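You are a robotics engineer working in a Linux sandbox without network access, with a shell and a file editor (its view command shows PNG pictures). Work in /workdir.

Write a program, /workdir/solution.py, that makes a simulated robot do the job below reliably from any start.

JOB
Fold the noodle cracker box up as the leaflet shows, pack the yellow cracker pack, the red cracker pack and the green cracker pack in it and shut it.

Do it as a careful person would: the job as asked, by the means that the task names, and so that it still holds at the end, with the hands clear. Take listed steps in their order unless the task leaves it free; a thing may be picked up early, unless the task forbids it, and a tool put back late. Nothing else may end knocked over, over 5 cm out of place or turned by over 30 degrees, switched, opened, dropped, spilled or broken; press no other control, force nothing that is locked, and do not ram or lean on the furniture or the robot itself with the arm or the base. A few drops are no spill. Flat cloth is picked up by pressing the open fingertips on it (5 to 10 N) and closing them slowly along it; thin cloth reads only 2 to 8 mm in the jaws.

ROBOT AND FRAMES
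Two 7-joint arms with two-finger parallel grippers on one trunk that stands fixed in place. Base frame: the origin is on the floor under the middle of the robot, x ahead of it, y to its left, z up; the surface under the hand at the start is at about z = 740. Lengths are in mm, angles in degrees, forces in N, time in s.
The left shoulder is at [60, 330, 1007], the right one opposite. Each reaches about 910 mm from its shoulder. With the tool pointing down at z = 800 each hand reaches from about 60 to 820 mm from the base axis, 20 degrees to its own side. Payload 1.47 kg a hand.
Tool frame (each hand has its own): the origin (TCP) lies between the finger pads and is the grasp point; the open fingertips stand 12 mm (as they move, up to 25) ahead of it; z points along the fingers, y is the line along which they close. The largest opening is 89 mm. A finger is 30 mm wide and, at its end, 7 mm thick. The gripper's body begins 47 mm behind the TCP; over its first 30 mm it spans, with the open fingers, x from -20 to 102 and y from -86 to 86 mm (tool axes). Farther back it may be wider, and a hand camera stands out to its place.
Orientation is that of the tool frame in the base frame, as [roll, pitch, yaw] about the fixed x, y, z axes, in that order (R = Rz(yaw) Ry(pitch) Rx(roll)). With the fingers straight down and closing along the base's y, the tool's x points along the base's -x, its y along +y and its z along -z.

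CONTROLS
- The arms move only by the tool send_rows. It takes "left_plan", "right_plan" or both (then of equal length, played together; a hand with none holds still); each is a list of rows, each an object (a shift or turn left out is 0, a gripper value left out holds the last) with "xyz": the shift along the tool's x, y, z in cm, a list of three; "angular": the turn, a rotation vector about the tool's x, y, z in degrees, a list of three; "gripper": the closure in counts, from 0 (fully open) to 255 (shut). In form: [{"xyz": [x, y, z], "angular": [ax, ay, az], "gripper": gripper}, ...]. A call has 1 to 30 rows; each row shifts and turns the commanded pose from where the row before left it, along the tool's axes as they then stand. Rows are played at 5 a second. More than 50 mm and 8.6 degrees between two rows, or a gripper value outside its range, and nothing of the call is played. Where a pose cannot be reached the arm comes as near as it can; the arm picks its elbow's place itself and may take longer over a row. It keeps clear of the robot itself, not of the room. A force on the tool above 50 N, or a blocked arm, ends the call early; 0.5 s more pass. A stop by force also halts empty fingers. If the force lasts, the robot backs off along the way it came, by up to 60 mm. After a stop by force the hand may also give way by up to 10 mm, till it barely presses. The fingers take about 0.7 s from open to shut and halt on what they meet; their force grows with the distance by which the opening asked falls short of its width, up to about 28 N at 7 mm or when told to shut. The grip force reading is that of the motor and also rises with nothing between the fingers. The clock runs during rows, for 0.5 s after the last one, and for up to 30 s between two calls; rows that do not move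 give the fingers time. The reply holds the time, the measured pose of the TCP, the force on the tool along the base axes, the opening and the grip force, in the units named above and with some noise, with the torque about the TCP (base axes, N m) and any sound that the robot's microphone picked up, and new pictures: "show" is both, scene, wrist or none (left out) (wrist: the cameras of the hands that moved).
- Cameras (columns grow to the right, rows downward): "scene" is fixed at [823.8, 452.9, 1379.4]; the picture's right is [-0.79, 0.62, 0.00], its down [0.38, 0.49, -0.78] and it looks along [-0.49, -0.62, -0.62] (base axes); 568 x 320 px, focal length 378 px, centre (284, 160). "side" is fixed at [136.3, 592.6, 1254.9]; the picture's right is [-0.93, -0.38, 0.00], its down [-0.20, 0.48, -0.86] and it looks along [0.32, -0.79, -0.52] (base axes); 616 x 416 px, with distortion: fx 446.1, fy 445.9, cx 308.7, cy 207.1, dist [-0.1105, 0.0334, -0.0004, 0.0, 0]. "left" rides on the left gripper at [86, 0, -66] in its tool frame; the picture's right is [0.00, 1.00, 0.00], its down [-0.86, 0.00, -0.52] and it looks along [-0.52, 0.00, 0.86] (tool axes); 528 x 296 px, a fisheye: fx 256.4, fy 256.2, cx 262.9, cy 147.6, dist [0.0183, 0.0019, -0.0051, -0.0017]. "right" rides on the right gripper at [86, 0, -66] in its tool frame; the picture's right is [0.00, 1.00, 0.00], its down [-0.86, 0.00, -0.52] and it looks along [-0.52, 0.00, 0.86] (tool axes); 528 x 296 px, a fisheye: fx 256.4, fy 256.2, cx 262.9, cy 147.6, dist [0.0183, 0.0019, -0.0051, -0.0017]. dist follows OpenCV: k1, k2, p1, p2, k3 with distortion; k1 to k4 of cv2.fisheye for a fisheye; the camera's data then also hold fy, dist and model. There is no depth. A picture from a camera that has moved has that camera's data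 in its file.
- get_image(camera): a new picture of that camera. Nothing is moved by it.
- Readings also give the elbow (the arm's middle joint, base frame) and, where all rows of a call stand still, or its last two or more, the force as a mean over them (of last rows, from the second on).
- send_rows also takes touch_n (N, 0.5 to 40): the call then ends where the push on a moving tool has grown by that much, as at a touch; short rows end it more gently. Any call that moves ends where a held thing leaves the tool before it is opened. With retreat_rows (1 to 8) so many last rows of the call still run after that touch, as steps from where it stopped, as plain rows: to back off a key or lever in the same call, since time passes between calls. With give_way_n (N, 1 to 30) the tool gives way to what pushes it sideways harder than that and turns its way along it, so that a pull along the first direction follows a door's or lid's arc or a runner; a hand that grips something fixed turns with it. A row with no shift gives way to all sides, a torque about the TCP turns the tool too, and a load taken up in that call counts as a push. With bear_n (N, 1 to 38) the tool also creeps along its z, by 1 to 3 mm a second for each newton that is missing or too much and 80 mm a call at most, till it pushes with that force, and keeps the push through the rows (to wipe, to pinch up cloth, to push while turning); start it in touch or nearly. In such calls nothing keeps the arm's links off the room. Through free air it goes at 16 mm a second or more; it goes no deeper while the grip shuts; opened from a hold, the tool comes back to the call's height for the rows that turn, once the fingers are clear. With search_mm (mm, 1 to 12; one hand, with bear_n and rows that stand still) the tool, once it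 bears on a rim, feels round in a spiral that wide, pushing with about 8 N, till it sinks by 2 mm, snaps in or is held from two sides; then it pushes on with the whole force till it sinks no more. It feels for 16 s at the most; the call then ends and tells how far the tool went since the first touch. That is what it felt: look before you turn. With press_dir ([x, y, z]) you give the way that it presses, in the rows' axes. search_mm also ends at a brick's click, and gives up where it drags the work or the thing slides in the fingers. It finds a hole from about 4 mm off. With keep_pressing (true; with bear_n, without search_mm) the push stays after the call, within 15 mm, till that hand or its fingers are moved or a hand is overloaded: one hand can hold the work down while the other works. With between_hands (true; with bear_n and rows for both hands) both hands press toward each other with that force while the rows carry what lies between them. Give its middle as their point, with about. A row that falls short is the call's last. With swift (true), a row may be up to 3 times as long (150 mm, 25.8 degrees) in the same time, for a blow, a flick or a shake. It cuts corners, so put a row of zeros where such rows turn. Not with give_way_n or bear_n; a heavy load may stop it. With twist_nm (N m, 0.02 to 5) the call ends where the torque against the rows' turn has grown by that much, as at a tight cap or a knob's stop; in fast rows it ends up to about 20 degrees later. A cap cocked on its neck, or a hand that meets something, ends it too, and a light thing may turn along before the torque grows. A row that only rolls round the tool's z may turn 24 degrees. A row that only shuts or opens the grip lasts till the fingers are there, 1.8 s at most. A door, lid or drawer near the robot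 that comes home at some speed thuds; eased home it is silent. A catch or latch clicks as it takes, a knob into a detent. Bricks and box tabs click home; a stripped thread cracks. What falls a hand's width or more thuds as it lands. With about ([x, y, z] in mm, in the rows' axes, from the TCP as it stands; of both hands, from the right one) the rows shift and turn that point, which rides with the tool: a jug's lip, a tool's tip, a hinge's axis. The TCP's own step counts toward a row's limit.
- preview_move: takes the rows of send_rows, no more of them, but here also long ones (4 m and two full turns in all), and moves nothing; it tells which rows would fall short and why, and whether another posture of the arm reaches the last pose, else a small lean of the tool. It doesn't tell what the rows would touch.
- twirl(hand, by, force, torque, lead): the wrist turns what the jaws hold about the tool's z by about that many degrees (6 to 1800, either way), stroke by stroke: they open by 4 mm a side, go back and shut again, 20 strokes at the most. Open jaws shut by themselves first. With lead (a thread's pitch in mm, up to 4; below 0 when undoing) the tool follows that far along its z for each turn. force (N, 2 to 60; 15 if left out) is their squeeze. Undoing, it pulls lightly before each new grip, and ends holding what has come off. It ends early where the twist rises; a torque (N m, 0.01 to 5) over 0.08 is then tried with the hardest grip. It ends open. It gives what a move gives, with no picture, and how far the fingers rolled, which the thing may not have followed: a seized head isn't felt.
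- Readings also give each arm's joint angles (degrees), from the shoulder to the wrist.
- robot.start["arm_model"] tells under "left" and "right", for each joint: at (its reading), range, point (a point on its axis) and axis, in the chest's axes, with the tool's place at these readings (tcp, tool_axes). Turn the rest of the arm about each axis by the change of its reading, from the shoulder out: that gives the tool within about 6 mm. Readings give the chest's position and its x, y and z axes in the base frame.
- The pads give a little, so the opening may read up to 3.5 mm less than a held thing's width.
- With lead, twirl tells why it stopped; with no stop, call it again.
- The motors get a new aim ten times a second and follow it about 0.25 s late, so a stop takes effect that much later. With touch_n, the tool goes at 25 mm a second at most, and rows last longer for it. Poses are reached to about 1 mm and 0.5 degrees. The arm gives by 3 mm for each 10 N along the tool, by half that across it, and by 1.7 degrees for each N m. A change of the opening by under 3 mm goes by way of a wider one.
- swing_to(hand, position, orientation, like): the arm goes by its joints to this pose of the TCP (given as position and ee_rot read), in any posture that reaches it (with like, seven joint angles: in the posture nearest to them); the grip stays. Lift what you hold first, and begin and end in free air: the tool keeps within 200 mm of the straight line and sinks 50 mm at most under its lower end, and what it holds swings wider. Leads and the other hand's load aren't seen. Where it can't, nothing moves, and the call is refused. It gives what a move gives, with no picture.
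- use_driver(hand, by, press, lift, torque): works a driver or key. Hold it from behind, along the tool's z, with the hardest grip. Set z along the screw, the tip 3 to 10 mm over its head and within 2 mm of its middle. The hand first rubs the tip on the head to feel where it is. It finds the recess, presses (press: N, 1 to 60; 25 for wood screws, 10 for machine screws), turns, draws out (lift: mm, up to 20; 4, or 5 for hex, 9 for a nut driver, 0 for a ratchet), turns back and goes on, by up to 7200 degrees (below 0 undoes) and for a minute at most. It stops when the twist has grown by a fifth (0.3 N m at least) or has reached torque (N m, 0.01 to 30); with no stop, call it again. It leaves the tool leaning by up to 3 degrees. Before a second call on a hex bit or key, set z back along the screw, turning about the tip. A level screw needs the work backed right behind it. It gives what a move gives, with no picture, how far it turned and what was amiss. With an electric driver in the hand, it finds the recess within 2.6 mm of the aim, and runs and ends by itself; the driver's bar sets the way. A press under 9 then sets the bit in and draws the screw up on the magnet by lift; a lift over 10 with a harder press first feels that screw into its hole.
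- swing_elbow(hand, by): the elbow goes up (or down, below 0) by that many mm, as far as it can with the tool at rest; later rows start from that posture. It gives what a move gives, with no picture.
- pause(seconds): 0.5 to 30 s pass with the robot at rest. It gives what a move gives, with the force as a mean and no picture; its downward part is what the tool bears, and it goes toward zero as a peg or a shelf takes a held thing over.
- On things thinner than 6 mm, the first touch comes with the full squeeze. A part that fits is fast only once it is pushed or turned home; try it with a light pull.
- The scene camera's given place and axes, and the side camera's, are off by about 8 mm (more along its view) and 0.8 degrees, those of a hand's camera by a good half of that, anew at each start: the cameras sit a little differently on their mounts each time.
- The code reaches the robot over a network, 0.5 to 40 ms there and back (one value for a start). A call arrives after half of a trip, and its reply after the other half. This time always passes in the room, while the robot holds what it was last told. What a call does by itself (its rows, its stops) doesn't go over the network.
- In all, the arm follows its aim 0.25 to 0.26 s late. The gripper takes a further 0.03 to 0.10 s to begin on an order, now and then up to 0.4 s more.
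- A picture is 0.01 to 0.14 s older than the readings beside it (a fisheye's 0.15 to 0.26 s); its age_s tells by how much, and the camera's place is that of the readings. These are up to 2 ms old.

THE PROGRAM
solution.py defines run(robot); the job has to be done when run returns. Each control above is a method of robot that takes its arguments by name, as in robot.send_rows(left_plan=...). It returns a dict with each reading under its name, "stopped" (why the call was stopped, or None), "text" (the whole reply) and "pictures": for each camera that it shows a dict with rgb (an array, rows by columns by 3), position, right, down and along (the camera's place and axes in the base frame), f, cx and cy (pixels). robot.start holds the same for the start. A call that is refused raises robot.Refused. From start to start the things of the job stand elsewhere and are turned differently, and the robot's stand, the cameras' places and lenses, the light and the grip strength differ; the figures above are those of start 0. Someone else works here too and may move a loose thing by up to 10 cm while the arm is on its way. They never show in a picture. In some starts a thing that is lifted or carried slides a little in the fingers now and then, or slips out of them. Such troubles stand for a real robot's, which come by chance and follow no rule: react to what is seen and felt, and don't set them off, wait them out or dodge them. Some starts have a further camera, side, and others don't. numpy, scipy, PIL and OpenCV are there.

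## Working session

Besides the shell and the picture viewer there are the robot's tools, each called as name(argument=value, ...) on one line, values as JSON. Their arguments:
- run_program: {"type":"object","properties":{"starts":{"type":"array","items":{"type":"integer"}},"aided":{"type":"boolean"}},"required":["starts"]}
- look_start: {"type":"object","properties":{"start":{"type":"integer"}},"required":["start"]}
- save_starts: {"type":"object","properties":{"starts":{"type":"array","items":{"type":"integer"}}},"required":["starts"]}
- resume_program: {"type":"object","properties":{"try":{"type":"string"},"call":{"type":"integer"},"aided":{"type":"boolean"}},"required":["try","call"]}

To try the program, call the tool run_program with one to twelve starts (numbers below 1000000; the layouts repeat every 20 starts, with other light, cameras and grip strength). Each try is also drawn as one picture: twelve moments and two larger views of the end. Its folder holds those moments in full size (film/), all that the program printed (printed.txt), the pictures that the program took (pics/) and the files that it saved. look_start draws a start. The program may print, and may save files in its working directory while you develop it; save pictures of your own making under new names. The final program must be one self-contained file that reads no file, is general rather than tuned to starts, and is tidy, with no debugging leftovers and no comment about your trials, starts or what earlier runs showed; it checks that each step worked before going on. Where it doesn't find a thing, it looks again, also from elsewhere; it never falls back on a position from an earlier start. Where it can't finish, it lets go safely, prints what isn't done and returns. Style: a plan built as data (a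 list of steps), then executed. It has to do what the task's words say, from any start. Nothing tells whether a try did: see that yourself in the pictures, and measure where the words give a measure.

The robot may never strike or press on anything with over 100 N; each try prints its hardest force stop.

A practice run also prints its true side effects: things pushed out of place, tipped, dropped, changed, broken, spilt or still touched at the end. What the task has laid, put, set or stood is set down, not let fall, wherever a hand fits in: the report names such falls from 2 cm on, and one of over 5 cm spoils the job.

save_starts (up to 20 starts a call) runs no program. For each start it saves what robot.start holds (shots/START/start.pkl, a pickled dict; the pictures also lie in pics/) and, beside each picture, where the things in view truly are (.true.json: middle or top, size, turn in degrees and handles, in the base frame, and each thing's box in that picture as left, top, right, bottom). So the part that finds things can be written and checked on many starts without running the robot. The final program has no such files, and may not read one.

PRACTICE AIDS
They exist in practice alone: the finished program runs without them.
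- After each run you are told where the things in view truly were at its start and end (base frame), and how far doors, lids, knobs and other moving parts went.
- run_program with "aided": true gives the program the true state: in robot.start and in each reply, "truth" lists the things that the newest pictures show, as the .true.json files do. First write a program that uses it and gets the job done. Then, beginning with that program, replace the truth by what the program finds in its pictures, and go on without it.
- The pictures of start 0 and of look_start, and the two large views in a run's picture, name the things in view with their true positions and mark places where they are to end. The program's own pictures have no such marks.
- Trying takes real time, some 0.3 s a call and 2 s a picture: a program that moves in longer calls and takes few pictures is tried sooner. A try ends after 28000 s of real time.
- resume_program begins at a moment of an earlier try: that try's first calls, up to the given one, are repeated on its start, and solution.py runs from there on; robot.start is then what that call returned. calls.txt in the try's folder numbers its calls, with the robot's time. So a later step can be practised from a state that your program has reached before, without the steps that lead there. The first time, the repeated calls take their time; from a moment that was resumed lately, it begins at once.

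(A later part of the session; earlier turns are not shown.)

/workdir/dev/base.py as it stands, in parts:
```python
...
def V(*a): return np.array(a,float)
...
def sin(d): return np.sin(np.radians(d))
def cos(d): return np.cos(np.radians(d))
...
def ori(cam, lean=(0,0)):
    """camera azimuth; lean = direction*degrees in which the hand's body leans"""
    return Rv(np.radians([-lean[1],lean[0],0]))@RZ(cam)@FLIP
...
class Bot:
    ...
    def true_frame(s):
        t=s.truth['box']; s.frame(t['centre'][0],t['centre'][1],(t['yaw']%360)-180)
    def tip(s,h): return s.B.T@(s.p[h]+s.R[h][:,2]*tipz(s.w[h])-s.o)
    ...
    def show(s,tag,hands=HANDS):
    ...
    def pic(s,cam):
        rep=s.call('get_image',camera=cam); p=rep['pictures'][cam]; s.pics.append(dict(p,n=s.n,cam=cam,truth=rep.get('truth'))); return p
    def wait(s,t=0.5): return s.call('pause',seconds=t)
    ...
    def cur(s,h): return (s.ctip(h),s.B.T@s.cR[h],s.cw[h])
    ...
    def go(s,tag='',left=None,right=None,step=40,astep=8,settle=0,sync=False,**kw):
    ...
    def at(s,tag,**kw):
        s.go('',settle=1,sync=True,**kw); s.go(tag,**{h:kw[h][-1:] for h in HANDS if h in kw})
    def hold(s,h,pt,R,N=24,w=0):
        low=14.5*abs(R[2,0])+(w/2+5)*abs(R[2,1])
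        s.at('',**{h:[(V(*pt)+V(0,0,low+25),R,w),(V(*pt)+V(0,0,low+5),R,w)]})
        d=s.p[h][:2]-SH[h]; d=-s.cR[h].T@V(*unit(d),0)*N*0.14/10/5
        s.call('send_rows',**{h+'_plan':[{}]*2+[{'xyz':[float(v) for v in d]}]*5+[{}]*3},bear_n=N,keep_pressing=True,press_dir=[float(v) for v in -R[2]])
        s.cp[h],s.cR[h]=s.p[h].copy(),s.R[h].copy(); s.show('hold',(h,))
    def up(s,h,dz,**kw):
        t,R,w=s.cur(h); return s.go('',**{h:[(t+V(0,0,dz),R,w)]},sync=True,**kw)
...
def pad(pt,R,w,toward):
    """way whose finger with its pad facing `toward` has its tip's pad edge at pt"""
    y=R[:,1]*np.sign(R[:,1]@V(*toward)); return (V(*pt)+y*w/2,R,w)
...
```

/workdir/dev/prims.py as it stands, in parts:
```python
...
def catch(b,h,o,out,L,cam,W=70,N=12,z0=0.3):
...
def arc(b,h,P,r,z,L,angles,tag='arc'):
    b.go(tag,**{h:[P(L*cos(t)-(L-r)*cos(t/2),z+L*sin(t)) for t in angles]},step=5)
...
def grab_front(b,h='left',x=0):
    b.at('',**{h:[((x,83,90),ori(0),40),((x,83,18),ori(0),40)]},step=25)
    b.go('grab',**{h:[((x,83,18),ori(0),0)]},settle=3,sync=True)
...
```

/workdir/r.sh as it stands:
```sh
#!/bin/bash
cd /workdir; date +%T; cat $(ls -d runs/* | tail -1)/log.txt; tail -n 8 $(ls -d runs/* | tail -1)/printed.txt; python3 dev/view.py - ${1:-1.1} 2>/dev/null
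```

```bash
cd /workdir; for i in 7 9 11 13 14 15 16; do echo "#### e$i"; cat dev/e$i.py; done; cat runs/032*/log.txt | tail -40; cat dev/cam.py dev/view.py
```

```text
#### e7
def main(b):
    b.true_frame()
    b.go('',left=[((55,45,100),ori(80),0)],right=[((-120,0,100),ori(-90),70)])
    b.hold('left',(55,45,3),ori(80))
    side(b,'right',-1,-90,10)
    b.up('left',100); b.true_frame()
    b.go('',left=[((120,40,110),ori(90),70)],right=[((-55,-50,110),ori(-90),0)])
    b.hold('right',(-55,-50,3),ori(-90))
    side(b,'left',1,90,10)
    b.up('right',70); b.true_frame()
    b.go('',left=[((130,90,110),ori(0),60)])
    b.hold('right',(15,-58,3),ori(-90,(0,-12)))
    ear(b,'left',1,1,74,0)
    b.go('',left=[((-130,90,110),ori(0),60)])
    ear(b,'left',-1,1,74,0)
    b.at('',left=[((0,150,200),ori(0),70)]); b.pic('left'); b.show('ears'); b.true_frame()
#### e9
def main(b):
    b.true_frame()
    for sg,th in ((1,155),(-1,155)):
        o=V(sg*101.5,35,0); out=sg*X; R=ori(90,3*out[:2])
        b.at('',left=[pad(o+out*28+Z*90,R,70,-out)]); b.pic('left')
        b.go('',left=[pad(o+out*28+Z*36,R,70,-out)])
        crease(b,'left',o,out,90,th,5)
        b.up('left',30)
    b.go('',left=[((130,90,110),ori(0),60)]); b.pic('left'); b.true_frame()
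    ear(b,'left',1,1,85,0,30)
    b.go('',left=[((-130,90,110),ori(0),60)])
    ear(b,'left',-1,1,85,0,30)
    b.at('',left=[((0,150,120),ori(0),70)]); b.pic('left'); b.wait(); b.show('ears'); b.true_frame()
    P=lift(b,'left',V(0,140,0),Y,48,0)
    overfold(b,'left',P,148,1,2)
    b.pic('left'); b.true_frame()
    raise_front(b,'left'); b.pic('left')
    roll(b,'left'); b.pic('left')
    b.go('squeeze',left=[AB(85,24,0,4)],settle=2)
    b.go('down',left=[AB(85,19,0,4)],step=2,settle=2)
    b.go('open',left=[AB(92,24,0,24),AB(92,80,0,24)],step=15,settle=2)
    b.at('',left=[((0,60,150),ori(0),70)]); b.pic('left'); b.show('end')
#### e11
def main(b):
    b.true_frame(); h='left'
    P=lift_inner(b,h)
    b.go('up',left=[P(12,36),P(0,35)],step=8)
    b.go('over',left=[P(1+37*cos(t),3+37*sin(t)) for t in (110,125)],step=8)
    b.go('over',left=[P(1+35*cos(140),3+35*sin(140)),P(1+32*cos(152),2+32*sin(152))],step=8,settle=8)
    b.go('off',left=[P(-5,38),P(25,40),P(30,75)],step=20)
    b.pic('left'); b.true_frame()
    raise_front(b,'left'); b.pic('left')
    b.go('lean',left=[AB(91,36,42,72)],step=8); 
    for phi,s,l in ((160,38,38),(180,40,25),(200,42,12),(220,42,3),(235,41,0),(248,39,0),(258,37,0),(265,35,0),(270,34,0)):
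        b.go(f'roll{phi}',left=[rollway(phi,s,l)],step=4,astep=5)
        if b.F[h][2]>25: b.pic(h); raise RuntimeError('jam')
    b.pic(h)
    b.go('squeeze',left=[AB(83,17,0,0)],settle=3); b.pic(h)
#### e13
def main(b):
    b.true_frame(); h='left'; b.show('start')
    for sg in (1,-1):
        o=V(sg*101.5,40,0); out=sg*X; R=ori(90,3*out[:2]); P=lambda x,z:pad(o+out*x+Z*z,R,60,-out)
        b.at('',left=[P(22,90)])
        b.go('push',left=[P(22,34),P(4,34),P(-2,34)],step=12,settle=2)
        b.go('off',left=[P(15,34),P(15,90)],step=20)
    b.go('',left=[((0,150,100),ori(0),60)]); b.pic(h); b.show('sides')
    raise_front(b,'left'); b.pic('left')
    b.go('lean',left=[AB(90,37,38,72)],step=8); 
    for phi,s,l,h3 in ((165,30,38,(88,56.5)),(180,32,28,(88,56.5)),(200,33,16,(87,56.5)),(220,35,6,(85,56)),(235,36,0,(83,55)),(248,36,0,(81.5,54)),(258,36,0,(80.5,53)),(265,35,0,(80,52)),(270,35,0,(80,51))):
        b.go(f'roll{phi}',left=[rollway(phi,s,l,h3=h3)],step=4,astep=5)
        if b.F[h][2]>28: b.pic(h); raise RuntimeError('jam')
    b.pic(h)
    b.go('squeeze',left=[AB(83,16,0,0)],settle=3); b.pic(h)
    b.go('down',left=[AB(83,11,0,0)],step=2,settle=3); b.pic(h)
#### e14
def main(b):
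    b.true_frame(); b.both=True; b.show('start'); b.cw['left']=0
    t,R,w=b.cur('right'); tl,Rl,wl=b.cur('left')
    b.go('loose',left=[(tl,Rl,10.5)],settle=4)
    for dz in (3,6,8,10,12):
        b.go('press',right=[(t+V(0.25*dz,0,-dz),R,0)],left=[(tl-Z*dz*0.4,Rl,10.5)],step=2)
        if b.F['right'][2]>38: break
    b.pic('left'); b.wait(1); b.show('held')
    b.go('wiggle',left=[(tl-Z*6,Rl,13)],settle=3)
    b.go('wiggle',left=[(tl-Z*6,Rl,0)],settle=3)
    b.go('wiggle',left=[(tl-Z*10,Rl,0)],step=2,settle=3)
    b.go('up',right=[((-72,80,70),R,0),((-90,0,120),R,0)],step=15)
    t,R,w=b.cur('left')
    b.go('open',left=[(t,R,30)],settle=3); b.up('left',100); b.pic('left'); b.wait(2); b.show('end')
#### e15
def main(b):
    b.true_frame(); b.cw['left']=30
    b.go('',right=[((-120,-110,120),ori(0),60)])
    grab_front(b); carry(b,385,-110,5); b.pic('left'); b.wait(); b.show('moved')
    b.go('',right=[((-130,-90,110),ori(0),60)]); b.pic('right'); b.true_frame()
    ear(b,'right',-1,-1,90,0,14)
    b.go('',right=[((130,-90,110),ori(0),60)]); b.pic('right'); b.true_frame()
    ear(b,'right',1,-1,90,0,14)
    b.go('',right=[((120,-210,120),ori(-90),70)]); b.pic('right')
    drop_front(b); b.pic('left'); b.true_frame(); b.show('ears')
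    Rl=ori(80,(0,12))
    b.go('',left=[((-30,-175,110),Rl,0)]); b.hold('left',(-30,-175,3),Rl)
    wing(b,'right',V(97,-205,0),X,40,-90,166,4); b.pic('right')
    b.up('left',60); b.up('right',50); b.true_frame()
    b.go('',right=[((120,-300,130),ori(-90),70),((-120,-300,130),ori(-90),70),((-120,-210,120),ori(-90),70)])
    b.go('',left=[((30,-175,70),Rl,0)]); b.hold('left',(30,-175,3),Rl)
    wing(b,'right',V(-97,-205,0),-X,40,-90,166,4); b.pic('right')
    b.up('left',40); b.up('right',50); b.true_frame()
    b.go('',right=[((-100,-310,120),ori(0),70),((0,-310,100),ori(0),70)])
    b.hold('left',(0,-185,3),Rl)
    wing(b,'right',V(0,-297.7,0),-Y,41.3,0,115,0); b.pic('right')
    b.up('left',110); b.wait(); b.show('end')
#### e16
def main(b):
    b.true_frame(); b.cw['left']=0; b.cw['right']=70
    Rl=ori(80,(0,12))
    wing(b,'right',V(-97,-205,0),-X,40,-90,160,3); b.pic('right')
    b.up('left',40); b.up('right',50); b.true_frame()
    b.go('',right=[((-100,-310,120),ori(0),70),((0,-310,100),ori(0),70)])
    b.hold('left',(0,-185,3),Rl)
    wing(b,'right',V(0,-297.7,0),-Y,41.3,0,115,0); b.pic('right')
    b.up('left',110); b.wait(); b.show('end')
  5  464s grab     L[-0.6 82.8 17.8] F[-0.  -0.  -0.2] w10 box[ 1.  -0.1  2. ]0/0 RS=91 LS=91 FW=90 WT=83 IW=98 RBE=87 LBE=87 RW=85 LW=97 FL=52
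  8  468s pinch    R[   0.6 -298.    16.2] F[-0.5 -0.9  2.6] w3 box[ 0.9 -1.1  2. ]0/0 RS=91 LS=91 FW=90 WT=83 IW=98 RBE=87 LBE=87 RW=85 LW=97 FL=90
  9  472s pull     R[   0.2 -221.4  176.7] F[-0.1 -1.5  0.5] w3 box[ 1.  -0.1  3. ]0/0 RS=91 LS=91 FW=90 WT=83 IW=98 RBE=87 LBE=87 LID=15 RW=85 LW=97 FL=46
 10  477s pull     R[ -0.2 -71.7 225.7] F[ 0.8 -0.7  2.9] w3 box[ 1.  -0.1  2. ]0/0 RS=91 LS=91 FW=90 WT=83 IW=98 RBE=89 LBE?87 BW=84 LID=11 RW=85 LW=97 FL=10
 11  480s back     R[   0.3 -220.3  177.7] F[ 0.5 -0.6  0.5] w3 box[ 1.  -0.1  2. ]0/0 RS=91 LS=91 FW=90 WT=83 IW=98 RBE=88 LBE=87 BW?84 LID=3 RW=85 LW=97 FL=48
 12  481s let go   R[  -0.3 -220.8  176.6] F[0.1 0.2 0. ] w60 box[ 0.9 -1.1  2. ]0/0 RS=91 LS=91 FW=90 WT=83 IW=98 RBE=88 LBE=87 BW?84 RW=85 LW=97 FL=42
 17  485s back     L[ -0.7  83.7 107.5] F[0.4 0.4 0.2] w40 R[   0.  -220.   236.7] F[ 0.6 -0.  -0.6] w60 box[ 1.  -0.1  1. ]0/0 RS=91 LS=91 LFE=90 FW=90 WT=81 IW=98 RBE=88 LBE?87 BW?32 RW=85 LW=97 FL=42
 21  491s grip     L[ 22.6 161.7   7.4] F[ 0.1  0.1 -0.3] w52 box[0. 0. 1.]0/0 RS=91 LS=91 LFE=90 FW=90 WT=81 IW=98 RBE?88 LBE=87 BW?32 RW?85 LW=97 FL=42
 22  492s lift     L[ 22.2 162.2  69.7] F[-0.1  0.3 -0.1] w52 box[0. 0. 1.]0/0 RS=91 LS=91 LFE=90 FW=90 WT=81 IW=98 RBE?88 LBE=87 BW?32 RW?85 LW=97 FL=42
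 25  497s set      L[-39.9  -1.4  10.4] F[ 0.7 -0.8 -1. ] w52 box[0. 0. 1.]0/0 RS=91 LS=91 LFE=90 FW=90 WT=81 IW=98 RBE=88 LBE=87 BW=32 RW?85 LW?97 FL=42
 30  506s grip     L[  9.8 301.7   7.1] F[-0.1 -0.2 -0.4] w52 box[0. 0. 1.]0/0 RS?91 LS?91 LFE=90 FW=90 WT=81 IW=98 RBE?88 LBE?87 BW?32 RW?85 LW?97 FL=42
 31  507s lift     L[ 10.  300.8  68.6] F[-0.3  0.2  0.1] w52 box[0. 0. 1.]0/0 RS?91 LS?91 LFE=90 FW=90 WT=81 IW=98 RBE?88 LBE?87 BW?32 RW?85 LW=97 FL=42
 34  513s set      L[39.9 -2.  11.1] F[-1.  -0.  -0.3] w52 box[0. 0. 1.]0/0 RS=91 LS=91 LFE=90 FW=90 WT=81 IW=98 RBE=88 LBE=87 BW=32 RW?85 LW?97 FL=42
 39  520s spread   L[ 0.1 -1.1  9.4] F[0.3 0.1 0. ] w57 box[0. 0. 1.]0/0 RS=91 LS=91 LFE=90 FW=90 WT=81 IW=98 RBE=88 LBE=87 BW=32 RW?85 LW?97 FL=42
 45  527s grip     L[180.9 158.8   7.6] F[-0.  -0.1  0.2] w52 box[0. 0. 1.]0/0 RS?91 LS=91 LFE=90 FW=90 WT=81 IW=98 RBE?88 LBE=87 BW?32 RW=85 LW=97 FL=42
 46  528s lift     L[181.3 158.9  69.1] F[-0.2  0.1 -0.2] w52 box[0. 0. 1.]0/0 RS?91 LS=91 LFE=90 FW=90 WT=81 IW=98 RBE?88 LBE=87 BW?32 RW=85 LW=97 FL=42
 49  533s set      L[ 0.4 -1.2 10.5] F[ 0.   0.3 -0.9] w52 box[0. 0. 1.]0/0 RS=91 LS=91 LFE=90 FW=90 WT=81 IW=98 RBE=88 LBE=87 BW=32 RW?85 LW?97 FL=42
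 53  537s packed   L[  1.2  -1.6 100.1] F[ 0.3 -0.1 -0.1] w56 R[  -0.6 -330.1  260.2] F[ 0.1 -0.1  0.1] w0 box[0. 0. 1.]0/0 RS=91 LS=91 LFE=90 FW=90 WT=81 IW=98 RBE=88 LBE=87 BW=32 RW?85 LW?97 FL=42
yellow [-69.3  -1.2  13. ] 90.0
red [69.  -1.8 13. ] 90.0
green [-0.1 -1.  13. ] -90.0
import numpy as np, cv2
def project(pic, P):
    P=np.asarray(P,float); d=P-np.asarray(pic['position'])
    x=d@np.asarray(pic['right']); y=d@np.asarray(pic['down']); z=d@np.asarray(pic['along'])
    f=pic['f']; fy=pic.get('fy',f); m=pic.get('model'); k=pic.get('dist')
    if m=='fisheye':
        r=np.hypot(x,y)+1e-9; t=np.arctan2(r,z); t2=t*t
        td=t*(1+t2*(k[0]+t2*(k[1]+t2*(k[2]+t2*k[3]))))
        td=np.where(t>1.35,10,td)
        a=x/r*td; b=y/r*td
    else:
        z=np.where(z>1,z,1e-3); a=x/z; b=y/z
        if m=='radial':
            r2=a*a+b*b; s=1+r2*(k[0]+r2*(k[1]+r2*k[4]))
            a,b=a*s+2*k[2]*a*b+k[3]*(r2+2*a*a), b*s+k[2]*(r2+2*b*b)+2*k[3]*a*b
    return np.stack([f*a+pic['cx'],fy*b+pic['cy']],-1)
def ortho(pic,o,ex,ey,xr,yr,res):
    xs=np.arange(xr[0],xr[1],res); ys=np.arange(yr[0],yr[1],res)
    P=np.asarray(o,float)+xs[None,:,None]*np.asarray(ex)+ys[:,None,None]*np.asarray(ey)
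    uv=project(pic,P).astype(np.float32)
    return cv2.remap(np.ascontiguousarray(pic['rgb']),uv[...,0]-0.0,uv[...,1]-0.0,cv2.INTER_CUBIC)
import pickle,cv2,numpy as np,sys,glob
d=sorted(glob.glob('/workdir/runs/*'))[-1] if sys.argv[1]=='-' else glob.glob('/workdir/runs/'+sys.argv[1]+'*')[0]
P=pickle.load(open(d+'/log.pkl','rb'))['pics']
idx=[int(a) for a in sys.argv[3:]] or range(len(P)); sc=float(sys.argv[2])
ims=[]
for i in idx:
    im=cv2.resize(P[i]['rgb'],(int(528*sc),int(296*sc)),interpolation=cv2.INTER_CUBIC)
    if P[i]['cam'] in('left','right'): im=im[::-1,::-1].copy()
    cv2.putText(im,f"{i}:{P[i]['n']}{P[i]['cam']}",(5,15),0,0.5,(255,0,255),1); ims.append(im)
k=2 if sc>1.1 else 3
k=min(k,len(ims))
while len(ims)%k: ims.append(ims[0]*0)
cv2.imwrite('/workdir/pics/v.png',np.vstack([np.hstack(ims[i:i+k]) for i in range(0,len(ims),k)])[...,::-1])
```

```bash
cd /workdir; ls runs | tail -3; ls runs/032*; ls runs/032*/film; python3 - <<'E'
import json,glob
d=json.load(open('shots/1/pics/000_scene.true.json'))
for t in (d if isinstance(d,list) else d.get('things',d)): print(t)
E
```

```text
030_start1
031_start1
032_start1
calls.txt
film
film.png
log.pkl
log.txt
pics
printed.txt
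solution.py
00_384s.png
01_406s.png
02_406s.png
03_427s.png
04_450s.png
05_450s.png
06_477s.png
07_477s.png
08_503s.png
09_532s.png
10_532s.png
11_537s.png
{'name': 'noodle cracker box', 'centre': [388.0, -211.0, 741.0], 'size': [203.0, 173.0, 3.0], 'yaw': -177.0, 'tilt': 0, 'foot_top_z': [740.0, 743.0], 'box': [268, 120, 369, 198]}
{'name': 'yellow cracker pack', 'centre': [407.0, 53.0, 750.0], 'size': [125.0, 52.0, 20.0], 'yaw': 23.0, 'tilt': 0, 'foot_top_z': [740.0, 760.0], 'box': [206, 187, 262, 226]}
{'name': 'noodle cracker box inside', 'top': [388.0, -213.0, 743.0], 'size': [176.0, 136.0], 'yaw': -177.0}
{'name': 'red cracker pack', 'centre': [385.0, 191.0, 750.0], 'size': [125.0, 52.0, 20.0], 'yaw': -15.0, 'tilt': 0, 'foot_top_z': [740.0, 760.0], 'box': [170, 219, 211, 278]}
{'name': 'green cracker pack', 'centre': [566.0, 61.0, 750.0], 'size': [125.0, 52.0, 20.0], 'yaw': -132.0, 'tilt': 0, 'foot_top_z': [740.0, 760.0], 'box': [167, 158, 219, 179]}
{'name': 'bamboo slat', 'centre': [405.0, 292.0, 756.0], 'size': [200.0, 24.0, 8.0], 'yaw': 0.0, 'tilt': 0, 'foot_top_z': [752.0, 760.0], 'box': [117, 234, 174, 309]}
{'name': 'dowel cap', 'centre': [550.0, 330.0, 749.0], 'size': [19.0, 19.0, 18.0], 'yaw': 90.0, 'tilt': 0, 'foot_top_z': [740.0, 758.0], 'box': [93, 231, 104, 242]}
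{'name': 'bamboo slat', 'centre': [405.0, 346.0, 756.0], 'size': [200.0, 24.0, 8.0], 'yaw': 0.0, 'tilt': 0, 'foot_top_z': [752.0, 760.0], 'box': [94, 249, 151, 320]}
{'name': 'dowel cap', 'centre': [605.0, 330.0, 749.0], 'size': [19.0, 19.0, 18.0], 'yaw': 90.0, 'tilt': 0, 'foot_top_z': [740.0, 758.0], 'box': [82, 215, 93, 226]}
{'name': 'dowel cap', 'centre': [550.0, 385.0, 749.0], 'size': [19.0, 19.0, 18.0], 'yaw': 90.0, 'tilt': 0, 'foot_top_z': [740.0, 758.0], 'box': [69, 245, 81, 257]}
{'name': 'bamboo slat', 'centre': [405.0, 400.0, 756.0], 'size': [200.0, 24.0, 8.0], 'yaw': 0.0, 'tilt': 0, 'foot_top_z': [752.0, 760.0], 'box': [69, 264, 114, 320]}
{'name': 'dowel cap', 'centre': [605.0, 385.0, 749.0], 'size': [19.0, 19.0, 18.0], 'yaw': 90.0, 'tilt': 0, 'foot_top_z': [740.0, 758.0], 'box': [59, 229, 71, 240]}
{'name': 'bamboo slat', 'centre': [405.0, 454.0, 756.0], 'size': [200.0, 24.0, 8.0], 'yaw': 0.0, 'tilt': 0, 'foot_top_z': [752.0, 760.0], 'box': [44, 281, 77, 320]}
{'name': 'noodle cracker box front wall', 'centre': [382.0, -101.0, 741.0], 'moves': 'turns', 'axis': [1.0, 0.05, 0.0], 'pivot': [383.0, -125.0, 741.0], 'now': -0.0, 'shut_open': [90.0, 0.0], 'box': [254, 153, 325, 210]}
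{'name': 'noodle cracker box left side', 'centre': [513.0, -205.0, 741.0], 'moves': 'turns', 'axis': [0.05, -1.0, 0.0], 'pivot': [489.0, -206.0, 741.0], 'now': 0.0, 'shut_open': [90.0, 0.0], 'box': [257, 112, 311, 152]}
{'name': 'noodle cracker box wall top', 'centre': [380.0, -73.0, 741.0], 'moves': 'turns', 'axis': [1.0, 0.05, 0.0], 'pivot': [381.0, -77.0, 741.0], 'now': -0.0, 'shut_open': [90.0, 0.0], 'box': [254, 163, 311, 210]}
```

View /workdir/runs/032_start1/film.png

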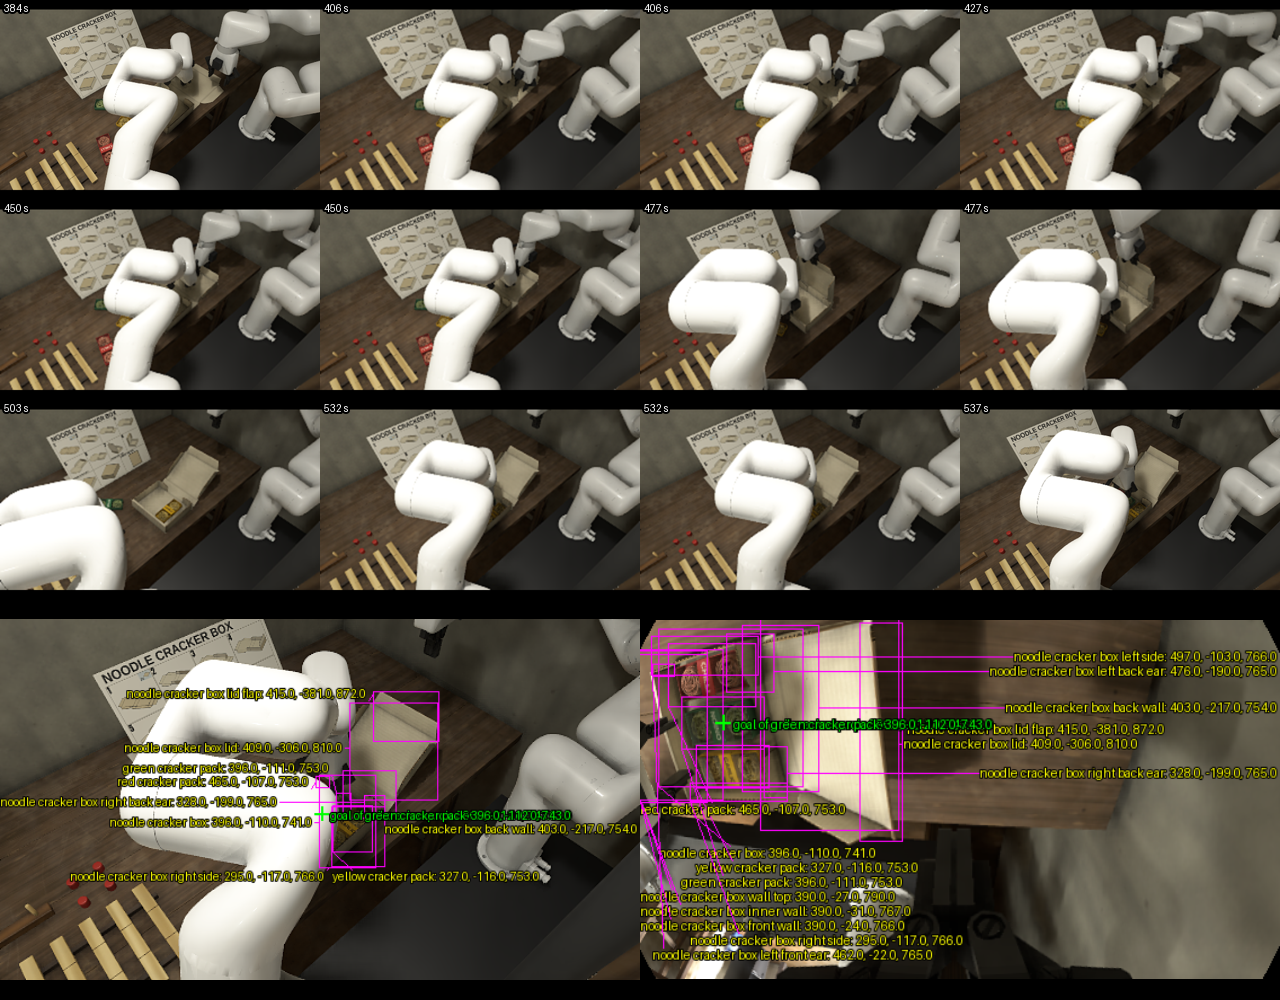

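```bash
cd /workdir; python3 - <<'E'
import json,glob,pickle
h=pickle.load(open('runs/032_start1/log.pkl','rb'))['hist']
seen={}
for r in h:
    for t in r.get('truth',[]): seen[t['name']]=t
for n,t in seen.items():
    if 'box' in n: print({k:v for k,v in t.items() if k!='box'})
print([k for k in h[-1]])
E
```

```text
{'name': 'noodle cracker box', 'centre': [396.0, -110.0, 741.0], 'size': [203.0, 173.0, 3.0], 'yaw': -176.0, 'tilt': 0, 'foot_top_z': [740.0, 743.0]}
{'name': 'noodle cracker box lid flap', 'centre': [415.0, -381.0, 872.0], 'handles': [[415.0, -384.0, 884.0]], 'moves': 'turns', 'axis': [-1.0, -0.07, 0.0], 'pivot': [414.0, -375.0, 853.0], 'now': 41.7, 'shut_open': [90.0, 0.0]}
{'name': 'noodle cracker box wall top', 'centre': [390.0, -27.0, 790.0], 'moves': 'turns', 'axis': [1.0, 0.07, 0.0], 'pivot': [390.0, -23.0, 789.0], 'now': 81.0, 'shut_open': [90.0, 0.0]}
{'name': 'noodle cracker box inner wall', 'centre': [390.0, -31.0, 767.0], 'handles': [[390.0, -31.0, 751.0]], 'moves': 'turns', 'axis': [1.0, 0.07, 0.0], 'pivot': [390.0, -30.0, 791.0], 'now': 98.0, 'shut_open': [90.0, 0.0]}
{'name': 'noodle cracker box front wall', 'centre': [390.0, -24.0, 766.0], 'moves': 'turns', 'axis': [1.0, 0.07, 0.0], 'pivot': [390.0, -24.0, 741.0], 'now': 89.5, 'shut_open': [90.0, 0.0]}
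{'name': 'noodle cracker box lid', 'centre': [409.0, -306.0, 810.0], 'moves': 'turns', 'axis': [-1.0, -0.07, 0.0], 'pivot': [405.0, -237.0, 767.0], 'now': -0.5, 'shut_open': [90.0, 0.0]}
{'name': 'noodle cracker box left lid wing', 'centre': [503.0, -293.0, 828.0], 'handles': [[502.0, -295.0, 845.0]], 'moves': 'turns', 'axis': [0.06, -0.85, 0.53], 'pivot': [506.0, -299.0, 810.0], 'now': 97.1, 'shut_open': [90.0, 0.0]}
{'name': 'noodle cracker box right lid wing', 'centre': [311.0, -306.0, 828.0], 'handles': [[310.0, -308.0, 845.0]], 'moves': 'turns', 'axis': [-0.06, 0.85, -0.53], 'pivot': [313.0, -313.0, 810.0], 'now': 85.2, 'shut_open': [90.0, 0.0]}
{'name': 'noodle cracker box left side', 'centre': [497.0, -103.0, 766.0], 'moves': 'turns', 'axis': [0.07, -1.0, 0.0], 'pivot': [497.0, -103.0, 741.0], 'now': 90.7, 'shut_open': [90.0, 0.0]}
{'name': 'noodle cracker box right side', 'centre': [295.0, -117.0, 766.0], 'moves': 'turns', 'axis': [-0.07, 1.0, 0.0], 'pivot': [295.0, -117.0, 741.0], 'now': 90.8, 'shut_open': [90.0, 0.0]}
{'name': 'noodle cracker box back wall', 'centre': [403.0, -217.0, 754.0], 'moves': 'turns', 'axis': [-1.0, -0.07, 0.0], 'pivot': [402.0, -197.0, 741.0], 'now': 32.4, 'shut_open': [90.0, 0.0]}
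{'name': 'noodle cracker box right back ear', 'centre': [328.0, -199.0, 765.0], 'handles': [[348.0, -199.0, 761.0]], 'moves': 'turns', 'axis': [0.01, 0.0, 1.0], 'pivot': [301.0, -200.0, 766.0], 'now': 87.6, 'shut_open': [90.0, 0.0]}
{'name': 'noodle cracker box left back ear', 'centre': [476.0, -190.0, 765.0], 'handles': [[456.0, -192.0, 755.0]], 'moves': 'turns', 'axis': [0.01, 0.0, -1.0], 'pivot': [503.0, -186.0, 766.0], 'now': 86.8, 'shut_open': [90.0, 0.0]}
{'name': 'noodle cracker box inside', 'top': [396.0, -112.0, 743.0], 'size': [176.0, 136.0], 'yaw': -176.0}
{'name': 'noodle cracker box left front ear', 'centre': [462.0, -22.0, 765.0], 'handles': [[439.0, -23.0, 755.0]], 'moves': 'turns', 'axis': [-0.01, 0.0, 1.0], 'pivot': [491.0, -20.0, 766.0], 'now': 89.6, 'shut_open': [90.0, 0.0]}
{'name': 'box leaflet', 'centre': [777.0, -75.0, 873.0], 'size': [420.0, 193.0, 265.0], 'yaw': -90.0, 'tilt': 0, 'foot_top_z': [740.0, 1005.0]}
['stopped', 'text', 'clock', 'left_position', 'left_ee_rot', 'left_wrist_force', 'left_mean force', 'left_torque', 'left_grip_width', 'left_grip_force', 'left_joint angles', 'left_elbow', 'right_position', 'right_ee_rot', 'right_wrist_force', 'right_mean force', 'right_torque', 'right_grip_width', 'right_grip_force', 'right_joint angles', 'right_elbow', 'chest position', 'chest axes', 'truth']
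```

```bash
cd /workdir; cat >> dev/prims.py <<'E'
def press_over(b,h,o,out,L,cam,th,hold):
    R=ori(cam,3*out[:2]); Q=lambda x,z,W:pad(o+out*x+Z*z,R,W,-out); r=L-9
    T=lambda t,W,dz=0:Q(r*cos(t)+1.5*sin(t),1.5+r*sin(t)-1.5*cos(t)+dz,W)
    b.at('',**{h:[Q(38,75,70),Q(38,27,70)]},step=25)
    ts=[t for t in (110,125,140,155) if t<th-5]+[th]
    b.go('over',**{h:[Q(-1.5,29,60)]+[T(t,40) for t in ts]},step=6)
    dz=0; want=T(th,40)[0][2]
    for i in range(2 if th>140 else 0):
        e=b.tip(h)[2]-want
        if e<1 or b.F[h][2]>33: break
        dz-=min(e,5); b.go('press',**{h:[T(th,40,dz)]},step=2)
    if hold: b.wait(hold); b.show('held',(h,))
    b.go('off',**{h:[T(t,40) for t in (140,115) if t<th]+[Q(0,33,50),Q(30,34,60),Q(35,75,60)]},step=15)
def lidpt(bw,lid,s,n=1.5):
    """point s along the lid, n off its outer side"""
    a=bw+lid
    return V(0,-86.5-48.3*cos(bw)-s*cos(a)-n*sin(a),1.5+48.3*sin(bw)+s*sin(a)-n*cos(a))
E
cat > dev/e18.py <<'E'
def main(b):
    b.true_frame(); b.cw['left']=0; b.cw['right']=60
    Rl=ori(80,(0,12))
    b.hold('left',(0,-185,3),Rl)
    press_over(b,'right',V(0,-297.7,0),-Y,41.3,0,172,4); b.pic('right'); b.show('flap')
    b.go('',right=[((-120,-300,130),ori(-90),70),((-120,-210,120),ori(-90),70)])
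    b.up('left',40); b.hold('left',(30,-175,3),Rl)
    press_over(b,'right',V(-97,-205,0),-X,40,-90,162,3); b.pic('right'); b.show('wing')
    b.up('left',110); b.true_frame()
    b.go('',left=[((0,83,120),ori(0),40)],right=[((-100,-310,120),ori(0),70),((0,-310,100),ori(0),70)]); b.pic('left'); b.true_frame()
    grab_front(b); h='right'
    def pin(t,W):
        l=8+t/2; return (lidpt(t,0,162.9,0)+V(0,sin(l),cos(l))*16,ori(0,(0,l)),W)
    b.at('',right=[(pin(0,50)[0]+V(0,6,55),ori(0,(0,8)),50),pin(0,50)],step=20)
    b.go('pinch',right=[pin(0,20),pin(0,0)],step=4,settle=2)
    b.go('pull',right=[pin(t,0) for t in (10,20,30,40)],step=15)
    b.go('let go',right=[pin(30,0),pin(20,0),pin(20,50)],step=15,settle=3)
    t,R,w=b.cur(h); b.go('',right=[(t-R[:,2]*45,R,w),(V(0,-330,150),ori(0,(0,-30)),0)],step=25); b.pic(h); b.show('rest')
    def P(bw,lid,s,l): return (lidpt(bw,lid,s,7.5),ori(0,(0,-l)),0)
    b.at('behind',right=[(V(0,-325,40),ori(0,(0,-60)),0)],step=25)
E
cat dev/base.py dev/prims.py dev/e18.py > solution.py
```

```text
(no output)
```

```bash
cd /workdir; python3 - <<'E'
s=open('dev/e18.py').read()
s=s[:s.index("    b.go('pull',right=[pin")]
s+='''    b.go('pull',right=[pin(t,0) for t in (10,20,30,40,48)],step=15)
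    b.go('let go',right=[pin(35,0),pin(24,0),pin(24,50)],step=15,settle=3)
    t,R,w=b.cur(h); b.go('',right=[(t-R[:,2]*45,R,w)],step=25); b.pic(h); b.show('rest')
    l=12; R=ori(-90,(0,-l)); n=V(0,cos(l),sin(l)); d=R[:,2]
    def C(bw,gap): return (lidpt(bw,0,164.4)-n*(14.5+gap)+d*25,R,0)
    def P(lid,s,bw=90): return (lidpt(bw,lid,s)-n*14.5,R,0)
    b.go('',right=[(C(22,12)[0]+Z*90,R,0)]); b.pic(h)
    b.at('behind',right=[C(22,12)],step=25)
    b.go('push',right=[C(22,-3),C(30,-3),C(40,-3)],step=10)
    b.go('push',right=[C(50,-3),C(60,-2),C(70,-1),C(80,0),P(0,140)],step=15); b.pic(h)
    b.go('push',right=[P(8,140)],step=15,settle=5); b.pic('left'); b.show('BW')
    b.go('push',right=[P(16,140),P(25,140)],step=15)
    b.go('',left=[((0,83,18),ori(0),30)],settle=2); b.go('',left=[((0,83,70),ori(0),30),((0,190,110),ori(-90,(0,35)),30)]); b.pic('left'); b.show('L off')
    for lid,s in ((35,135),(45,130),(55,125),(65,125),(70,125),(75,125),(80,125),(85,125),(90,125),(91,125)):
        b.go(f'lid{lid}',right=[P(lid,s)],step=10,touch_n=25); 
        if lid in (45,70,80,91): b.pic('left'); b.show('  seen')
    b.wait(3); b.show('held')
    b.up('right',60); b.wait(3); b.pic('left'); b.show('end')
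'''
open('dev/e18.py','w').write(s)
E
cat dev/base.py dev/prims.py dev/e18.py > solution.py
```

```text
(no output)
```

resume_program(try="031_start1", call=318, aided=true)

```text
start 1: the program ran to its end; ended at 557 s after 66 calls; force stops 0; side effects: none; picture: runs/033_start1/film.png
truly, at the start (base frame, mm): noodle cracker box middle [388.0, -211.0, 741.0], turned -177.0 degrees; yellow cracker pack middle [407.0, 53.0, 750.0], turned 23.0 degrees; noodle cracker box inside top [388.0, -213.0, 743.0], turned -177.0 degrees; red cracker pack middle [385.0, 191.0, 750.0], turned -15.0 degrees; green cracker pack middle [566.0, 61.0, 750.0], turned -132.0 degrees; bamboo slat middle [405.0, 292.0, 756.0], turned 0.0 degrees; dowel cap middle [550.0, 330.0, 749.0], turned 90.0 degrees; bamboo slat middle [405.0, 346.0, 756.0], turned 0.0 degrees; dowel cap middle [605.0, 330.0, 749.0], turned 90.0 degrees; dowel cap middle [550.0, 385.0, 749.0], turned 90.0 degrees; bamboo slat middle [405.0, 400.0, 756.0], turned 0.0 degrees; dowel cap middle [605.0, 385.0, 749.0], turned 90.0 degrees; bamboo slat middle [405.0, 454.0, 756.0], turned 0.0 degrees; noodle cracker box front wall middle [382.0, -101.0, 741.0], turned to -0.0 degrees (shut 90.0, open 0.0); noodle cracker box left side middle [513.0, -205.0, 741.0], turned to 0.0 degrees (shut 90.0, open 0.0); noodle cracker box wall top middle [380.0, -73.0, 741.0], turned to -0.0 degrees (shut 90.0, open 0.0)
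truly, at the end (base frame, mm): noodle cracker box middle [399.0, -114.0, 741.0], turned -176.0 degrees; yellow cracker pack middle [407.0, 53.0, 750.0], turned 23.0 degrees; noodle cracker box inside top [399.0, -116.0, 743.0], turned -176.0 degrees; red cracker pack middle [385.0, 191.0, 750.0], turned -15.0 degrees; green cracker pack middle [566.0, 61.0, 750.0], turned -132.0 degrees; noodle cracker box wall top middle [393.0, -31.0, 790.0], turned to 80.7 degrees (shut 90.0, open 0.0); noodle cracker box inner wall middle [393.0, -34.0, 767.0], turned to 98.3 degrees (shut 90.0, open 0.0); noodle cracker box front wall middle [393.0, -27.0, 766.0], turned to 89.5 degrees (shut 90.0, open 0.0); noodle cracker box left side middle [500.0, -107.0, 766.0], turned to 90.7 degrees (shut 90.0, open 0.0); noodle cracker box right side middle [298.0, -121.0, 766.0], turned to 90.8 degrees (shut 90.0, open 0.0); noodle cracker box left back ear middle [479.0, -193.0, 765.0], turned to 86.6 degrees (shut 90.0, open 0.0); noodle cracker box right back ear middle [330.0, -203.0, 765.0], turned to 87.3 degrees (shut 90.0, open 0.0); noodle cracker box back wall middle [406.0, -224.0, 744.0], turned to 6.4 degrees (shut 90.0, open 0.0); bamboo slat middle [405.0, 292.0, 756.0], turned 0.0 degrees; noodle cracker box lid middle [413.0, -329.0, 752.0], turned to -2.7 degrees (shut 90.0, open 0.0); noodle cracker box left lid wing middle [508.0, -325.0, 771.0], turned to 97.0 degrees (shut 90.0, open 0.0)
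truly, parts that move: noodle cracker box front wall turns from 90 (shut) to 0 (open) degrees: -0 at the start, -0 to 90 on the way, 89.5 at the end; noodle cracker box left side turns from 90 (shut) to 0 (open) degrees: 0 at the start, 0 to 90.7 on the way, 90.7 at the end; noodle cracker box wall top turns from 90 (shut) to 0 (open) degrees: -0 at the start, -0 to 83 on the way, 80.7 at the end; noodle cracker box lid flap turns from 90 (shut) to 0 (open) degrees: 51.5 at the start, 51.5 to 172 on the way, 88.2 at the end; noodle cracker box lid turns from 90 (shut) to 0 (open) degrees: 0 at the start, -2.9 to 13.6 on the way, -2.7 at the end; noodle cracker box back wall turns from 90 (shut) to 0 (open) degrees: -0.1 at the start, -0.1 to 6.4 on the way, 6.4 at the end; noodle cracker box right lid wing turns from 90 (shut) to 0 (open) degrees: 85.2 at the start, 85.2 to 158.7 on the way, 93.3 at the end; noodle cracker box left lid wing turns from 90 (shut) to 0 (open) degrees: 97.1 at the start, 97 to 97.1 on the way, 97 at the end
```

```bash
cd /workdir; ./r.sh | sed -E 's/ (RS|LS|RFE|LFE|FW|WT|IW|RBE|LBE)[=?][0-9]+//g'
```

```text
08:53:35
  3  461s hold     L[   1.6 -187.8    5.3] F[-2.3  6.  23.2] w0 box[ 0.9 -2.1  1. ]0/0 RW=85 LW=97 FL=52
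  6  467s over     R[   3.5 -252.9   12.9] F[ -1.5 -19.1  11.3] w40 box[ 0.9 -2.1  2. ]0/0 RW=85 LW=97 FL=163
  7  468s press    R[   3.9 -252.     9. ] F[ -1.1 -18.   10.1] w40 box[ 0.9 -2.1  2. ]0/0 RW=85 LW=97 FL=172
  8  472s held     R[   3.9 -251.9    8.8] F[ -1.2 -17.8   9.8] w40 box[ 0.9 -2.1  2. ]0/0 RW=85 LW=97 FL=172
  9  475s off      R[   0.8 -302.9   76.2] F[ 0.3  0.4 -0.4] w61 box[ 1.8 -3.1  1. ]0/0 RW=85 LW=97 FL=100
 10  475s flap     L[   2.8 -189.2    5.6] F[-0.8  2.9 23.1] w0 R[   0.8 -302.9   76.2] F[ 0.3  0.4 -0.4] w61 box[ 1.8 -3.1  1. ]0/0 RW=85 LW=97 FL=100
 15  483s hold     L[  30.9 -178.2    5.2] F[-3.9  5.  24.1] w0 box[ 2.6 -5.2  2. ]0/0 RW=85 LW=97 FL=100
 18  489s over     R[ -47.3 -204.7   16.2] F[-1.6 -1.2  4.1] w40 box[ 2.6 -5.2  2. ]0/0 RW=154 LW=97 FL=100
 19  490s press    R[ -47.3 -204.7   13.9] F[0.3 0.8 3.8] w41 box[ 2.6 -5.2  2. ]0/0 RW=159 LW=97 FL=100
 20  493s held     R[ -47.2 -204.8   13.8] F[-0.  1.  4.] w41 box[ 2.6 -5.2  2. ]0/0 RW=159 LW=97 FL=100
 21  495s off      R[-101.9 -204.4   78. ] F[-0.2 -0.2  1. ] w60 box[ 2.6 -5.2  2. ]0/0 RW=93 LW=97 FL=100
 22  495s wing     L[  31.1 -178.4    5.2] F[-3.9  5.1 23.6] w0 R[-101.9 -204.4   78. ] F[-0.2 -0.2  1. ] w60 box[ 2.6 -5.2  2. ]0/0 RW=93 LW=97 FL=100
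 28  506s grab     L[ 0.8 83.7 17.6] F[-0.2 -0.1  0.1] w10 box[ 1.  -0.1  2. ]0/0 RW=93 LW=97 FL=100
 31  510s pinch    R[   0.5 -296.1   17.8] F[ 0.2  0.9 -0.3] w3 box[0. 0. 2.]0/0 RW=93 LW=97 FL=97
 32  514s pull     R[   0.2 -219.7  171.7] F[ 1.1 -1.9  0.2] w3 box[ 1.  -0.1  3. ]0/0 LID=14 RW=93 LW=97 FL=72
 33  516s let go   R[   0.2 -273.8  102.4] F[-0.  -0.  -0.5] w50 box[ 1.  -0.1  2. ]0/0 LID=-2 RW=93 LW=97 FL=86
 35  517s rest     L[ 0.9 83.1 17.6] F[0.6 0.7 0.7] w10 R[   0.3 -259.   144.6] F[-0.3  0.2  0.6] w50 box[ 1.  -0.1  2. ]0/0 LID=-2 RW=93 LW=97 FL=86
 39  523s behind   R[  -0.1 -305.5   50.2] F[-0.8  0.2  1.4] w0 box[ 1.  -0.1  2. ]0/0 LID=-3 RW=93 LW=97 FL=88
 40  526s push     R[   0.7 -257.6  110. ] F[-0.3  0.   0.2] w0 box[ 1.  -0.1  2. ]0/0 LID=-3 RW=93 LW=97 FL=88
 41  529s push     R[   0.5 -103.1  185.6] F[-0.1  0.5 -0.7] w0 box[ 1.  -0.1  2. ]0/0 BW=6 LID=-3 RW=93 LW=97 FL?88
 43  531s push     R[  0.6 -83.7 184.5] F[0.1 0.2 0. ] w0 box[ 1.  -0.1  2. ]0/0 BW=6 LID=-3 RW=93 LW=97 FL?88
 44  531s BW       L[ 0.9 83.1 17.6] F[ 0.  0. -0.] w10 R[  0.6 -83.7 184.5] F[0.1 0.2 0. ] w0 box[ 1.  -0.1  2. ]0/0 BW=6 LID=-3 RW?93 LW=97 FL?88
 45  532s push     R[  0.7 -43.4 173.5] F[-0.1 -0.2 -0.3] w0 box[ 1.  -0.1  2. ]0/0 BW=6 LID=-3 RW?93 LW=97 FL?88
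 48  538s L off    L[ -0.8 189.4 109.7] F[0.3 0.1 1.2] w30 R[  0.6 -43.6 173.4] F[-0.5  0.5  0.3] w0 box[ 1.  -0.1  1. ]0/0 BW=6 LID=-3 RW?93 LW=97 FL?88
 49  539s lid35    R[  1.  -25.  156.9] F[ 0.3  0.5 -0.9] w0 box[ 1.  -0.1  1. ]0/0 BW=6 LID=-3 RW?93 LW=97 FL?88
 50  540s lid45    R[  1.2 -10.1 138.4] F[-0.5  0.5  0.5] w0 box[ 1.  -0.1  1. ]0/0 BW=6 LID=-3 RW?93 LW=97 FL?88
 51  540s   seen   L[ -0.2 189.2 109.6] F[-0.5  0.2 -0.6] w30 R[  1.2 -10.1 138.4] F[-0.5  0.5  0.5] w0 box[ 1.  -0.1  1. ]0/0 BW=6 LID=-3 RW?93 LW=97 FL?88
 52  542s lid55    R[  0.5  -0.2 117.6] F[0.6 0.4 0.1] w0 box[ 1.  -0.1  1. ]0/0 BW=6 LID=-3 RW?93 LW=97 FL?88
 53  543s lid65    R[ 1.2 10.8 99.9] F[-0.2  0.3 -1.1] w0 box[ 1.  -0.1  1. ]0/0 BW=6 LID=-3 RW?93 LW=97 FL?88
 54  544s lid70    R[ 1.4 15.7 89.3] F[-0.2  0.6 -0.1] w0 box[ 1.  -0.1  1. ]0/0 BW=6 LID=-3 RW?93 LW=97 FL?88
 55  544s   seen   L[ -0.2 189.1 109.6] F[ 0.2  0.3 -0.1] w30 R[ 1.4 15.7 89.3] F[-0.2  0.6 -0.1] w0 box[ 1.  -0.1  1. ]0/0 BW=6 LID=-3 RW?93 LW=97 FL?88
 56  545s lid75    R[ 0.6 18.6 79. ] F[0.  0.4 0.5] w0 box[ 1.  -0.1  1. ]0/0 BW=6 LID=-3 RW?93 LW=97 FL?88
 57  546s lid80    R[ 0.2 21.1 68.2] F[ 0.9  0.3 -0.3] w0 box[ 1.  -0.1  1. ]0/0 BW=6 LID=-3 RW?93 LW=97 FL?88
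 58  546s   seen   L[ -0.2 189.1 109.6] F[-0.5  0.4 -0.6] w30 R[ 0.2 21.1 68.2] F[ 0.9  0.3 -0.3] w0 box[ 1.  -0.1  1. ]0/0 BW=6 LID=-3 RW?93 LW=97 FL?88
 59  547s lid85    R[ 1.2 22.9 57.8] F[-1.   1.4  0.1] w0 box[ 1.  -0.1  1. ]0/0 BW=6 LID=-3 RW?93 LW=97 FL?88
 60  548s lid90    R[ 0.5 23.9 47. ] F[0.  0.1 0.3] w0 box[ 1.  -0.1  1. ]0/0 BW=6 LID=-3 RW?93 LW=97 FL?88
 61  549s lid91    R[ 0.7 24.  45. ] F[-0.4  0.7 -0.4] w0 box[ 1.  -0.1  1. ]0/0 BW=6 LID=-3 RW?93 LW=97 FL?88
 62  549s   seen   L[ -0.2 189.1 109.6] F[ 0.3 -0.4 -0.3] w30 R[ 0.7 24.  45. ] F[-0.4  0.7 -0.4] w0 box[ 1.  -0.1  1. ]0/0 BW=6 LID=-3 RW?93 LW=97 FL?88
 63  552s held     L[ -0.2 189.1 109.6] F[-0.1  0.2 -0. ] w30 R[ 0.7 23.9 45. ] F[0.1 0.  0. ] w0 box[ 1.  -0.1  1. ]0/0 BW=6 LID=-3 RW?93 LW=97 FL?88
 66  557s end      L[ -0.2 189.1 109.6] F[-0.1  0.1 -0.1] w30 R[  1.   23.2 105.4] F[ 0.1 -0.  -0. ] w0 box[ 1.  -0.1  1. ]0/0 BW=6 LID=-3 RW?93 LW=97 FL?88
```

```bash
cd /workdir; cat > dev/e19.py <<'E'
def main(b):
    b.true_frame(); b.cw['left']=0; b.cw['right']=60
    b.up('left',110); b.true_frame()
    b.go('',left=[((-55,83,120),ori(0),40)],right=[((-100,-310,120),ori(0),70),((25,-280,100),ori(0),70)]); b.pic('left'); b.true_frame()
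    grab_front(b,x=-55); h='right'; x=25
    P,r,z=catch(b,h,V(x,-86.5,0),-Y,212.7,0,N=9)
    arc(b,h,P,r,z,212.7,(1,2,4,8),'arc'); arc(b,h,P,r,z,212.7,(14,20,28,36),'arc'); b.pic(h)
    b.go('on',right=[P(212.7*cos(t)-1,1.5+212.7*sin(t)-ov) for t,ov in ((45,8),(57,15),(70,20),(80,22))],step=12)
    def Q(lid,s,l,bw=90): return pad(lidpt(bw,lid,s)+X*x,ori(0,(0,-l)),70,Y)
    b.go('push',right=[Q(0,140,8),Q(12,140,15)],step=15,settle=3); b.pic('left'); b.show('BW')
    b.go('push',right=[Q(25,140,20)],step=15)
    b.go('',left=[((-55,83,18),ori(0),30)],settle=2); b.go('',left=[((-55,83,70),ori(0),30),((-30,190,110),ori(-90,(0,35)),30)]); b.pic('left'); b.show('L off')
    for lid,s in ((35,135),(45,130),(55,125),(65,125),(70,125),(75,125),(80,125),(85,125),(90,125),(91,125)):
        b.go(f'lid{lid}',right=[Q(lid,s,20)],step=10,touch_n=25); 
        if lid in (45,70,80,91): b.pic('left'); b.show('  seen')
    b.wait(3); b.show('held')
    b.up('right',60); b.wait(3); b.pic('left'); b.show('end')
E
cat dev/base.py dev/prims.py dev/e19.py > solution.py
```

```text
(no output)
```

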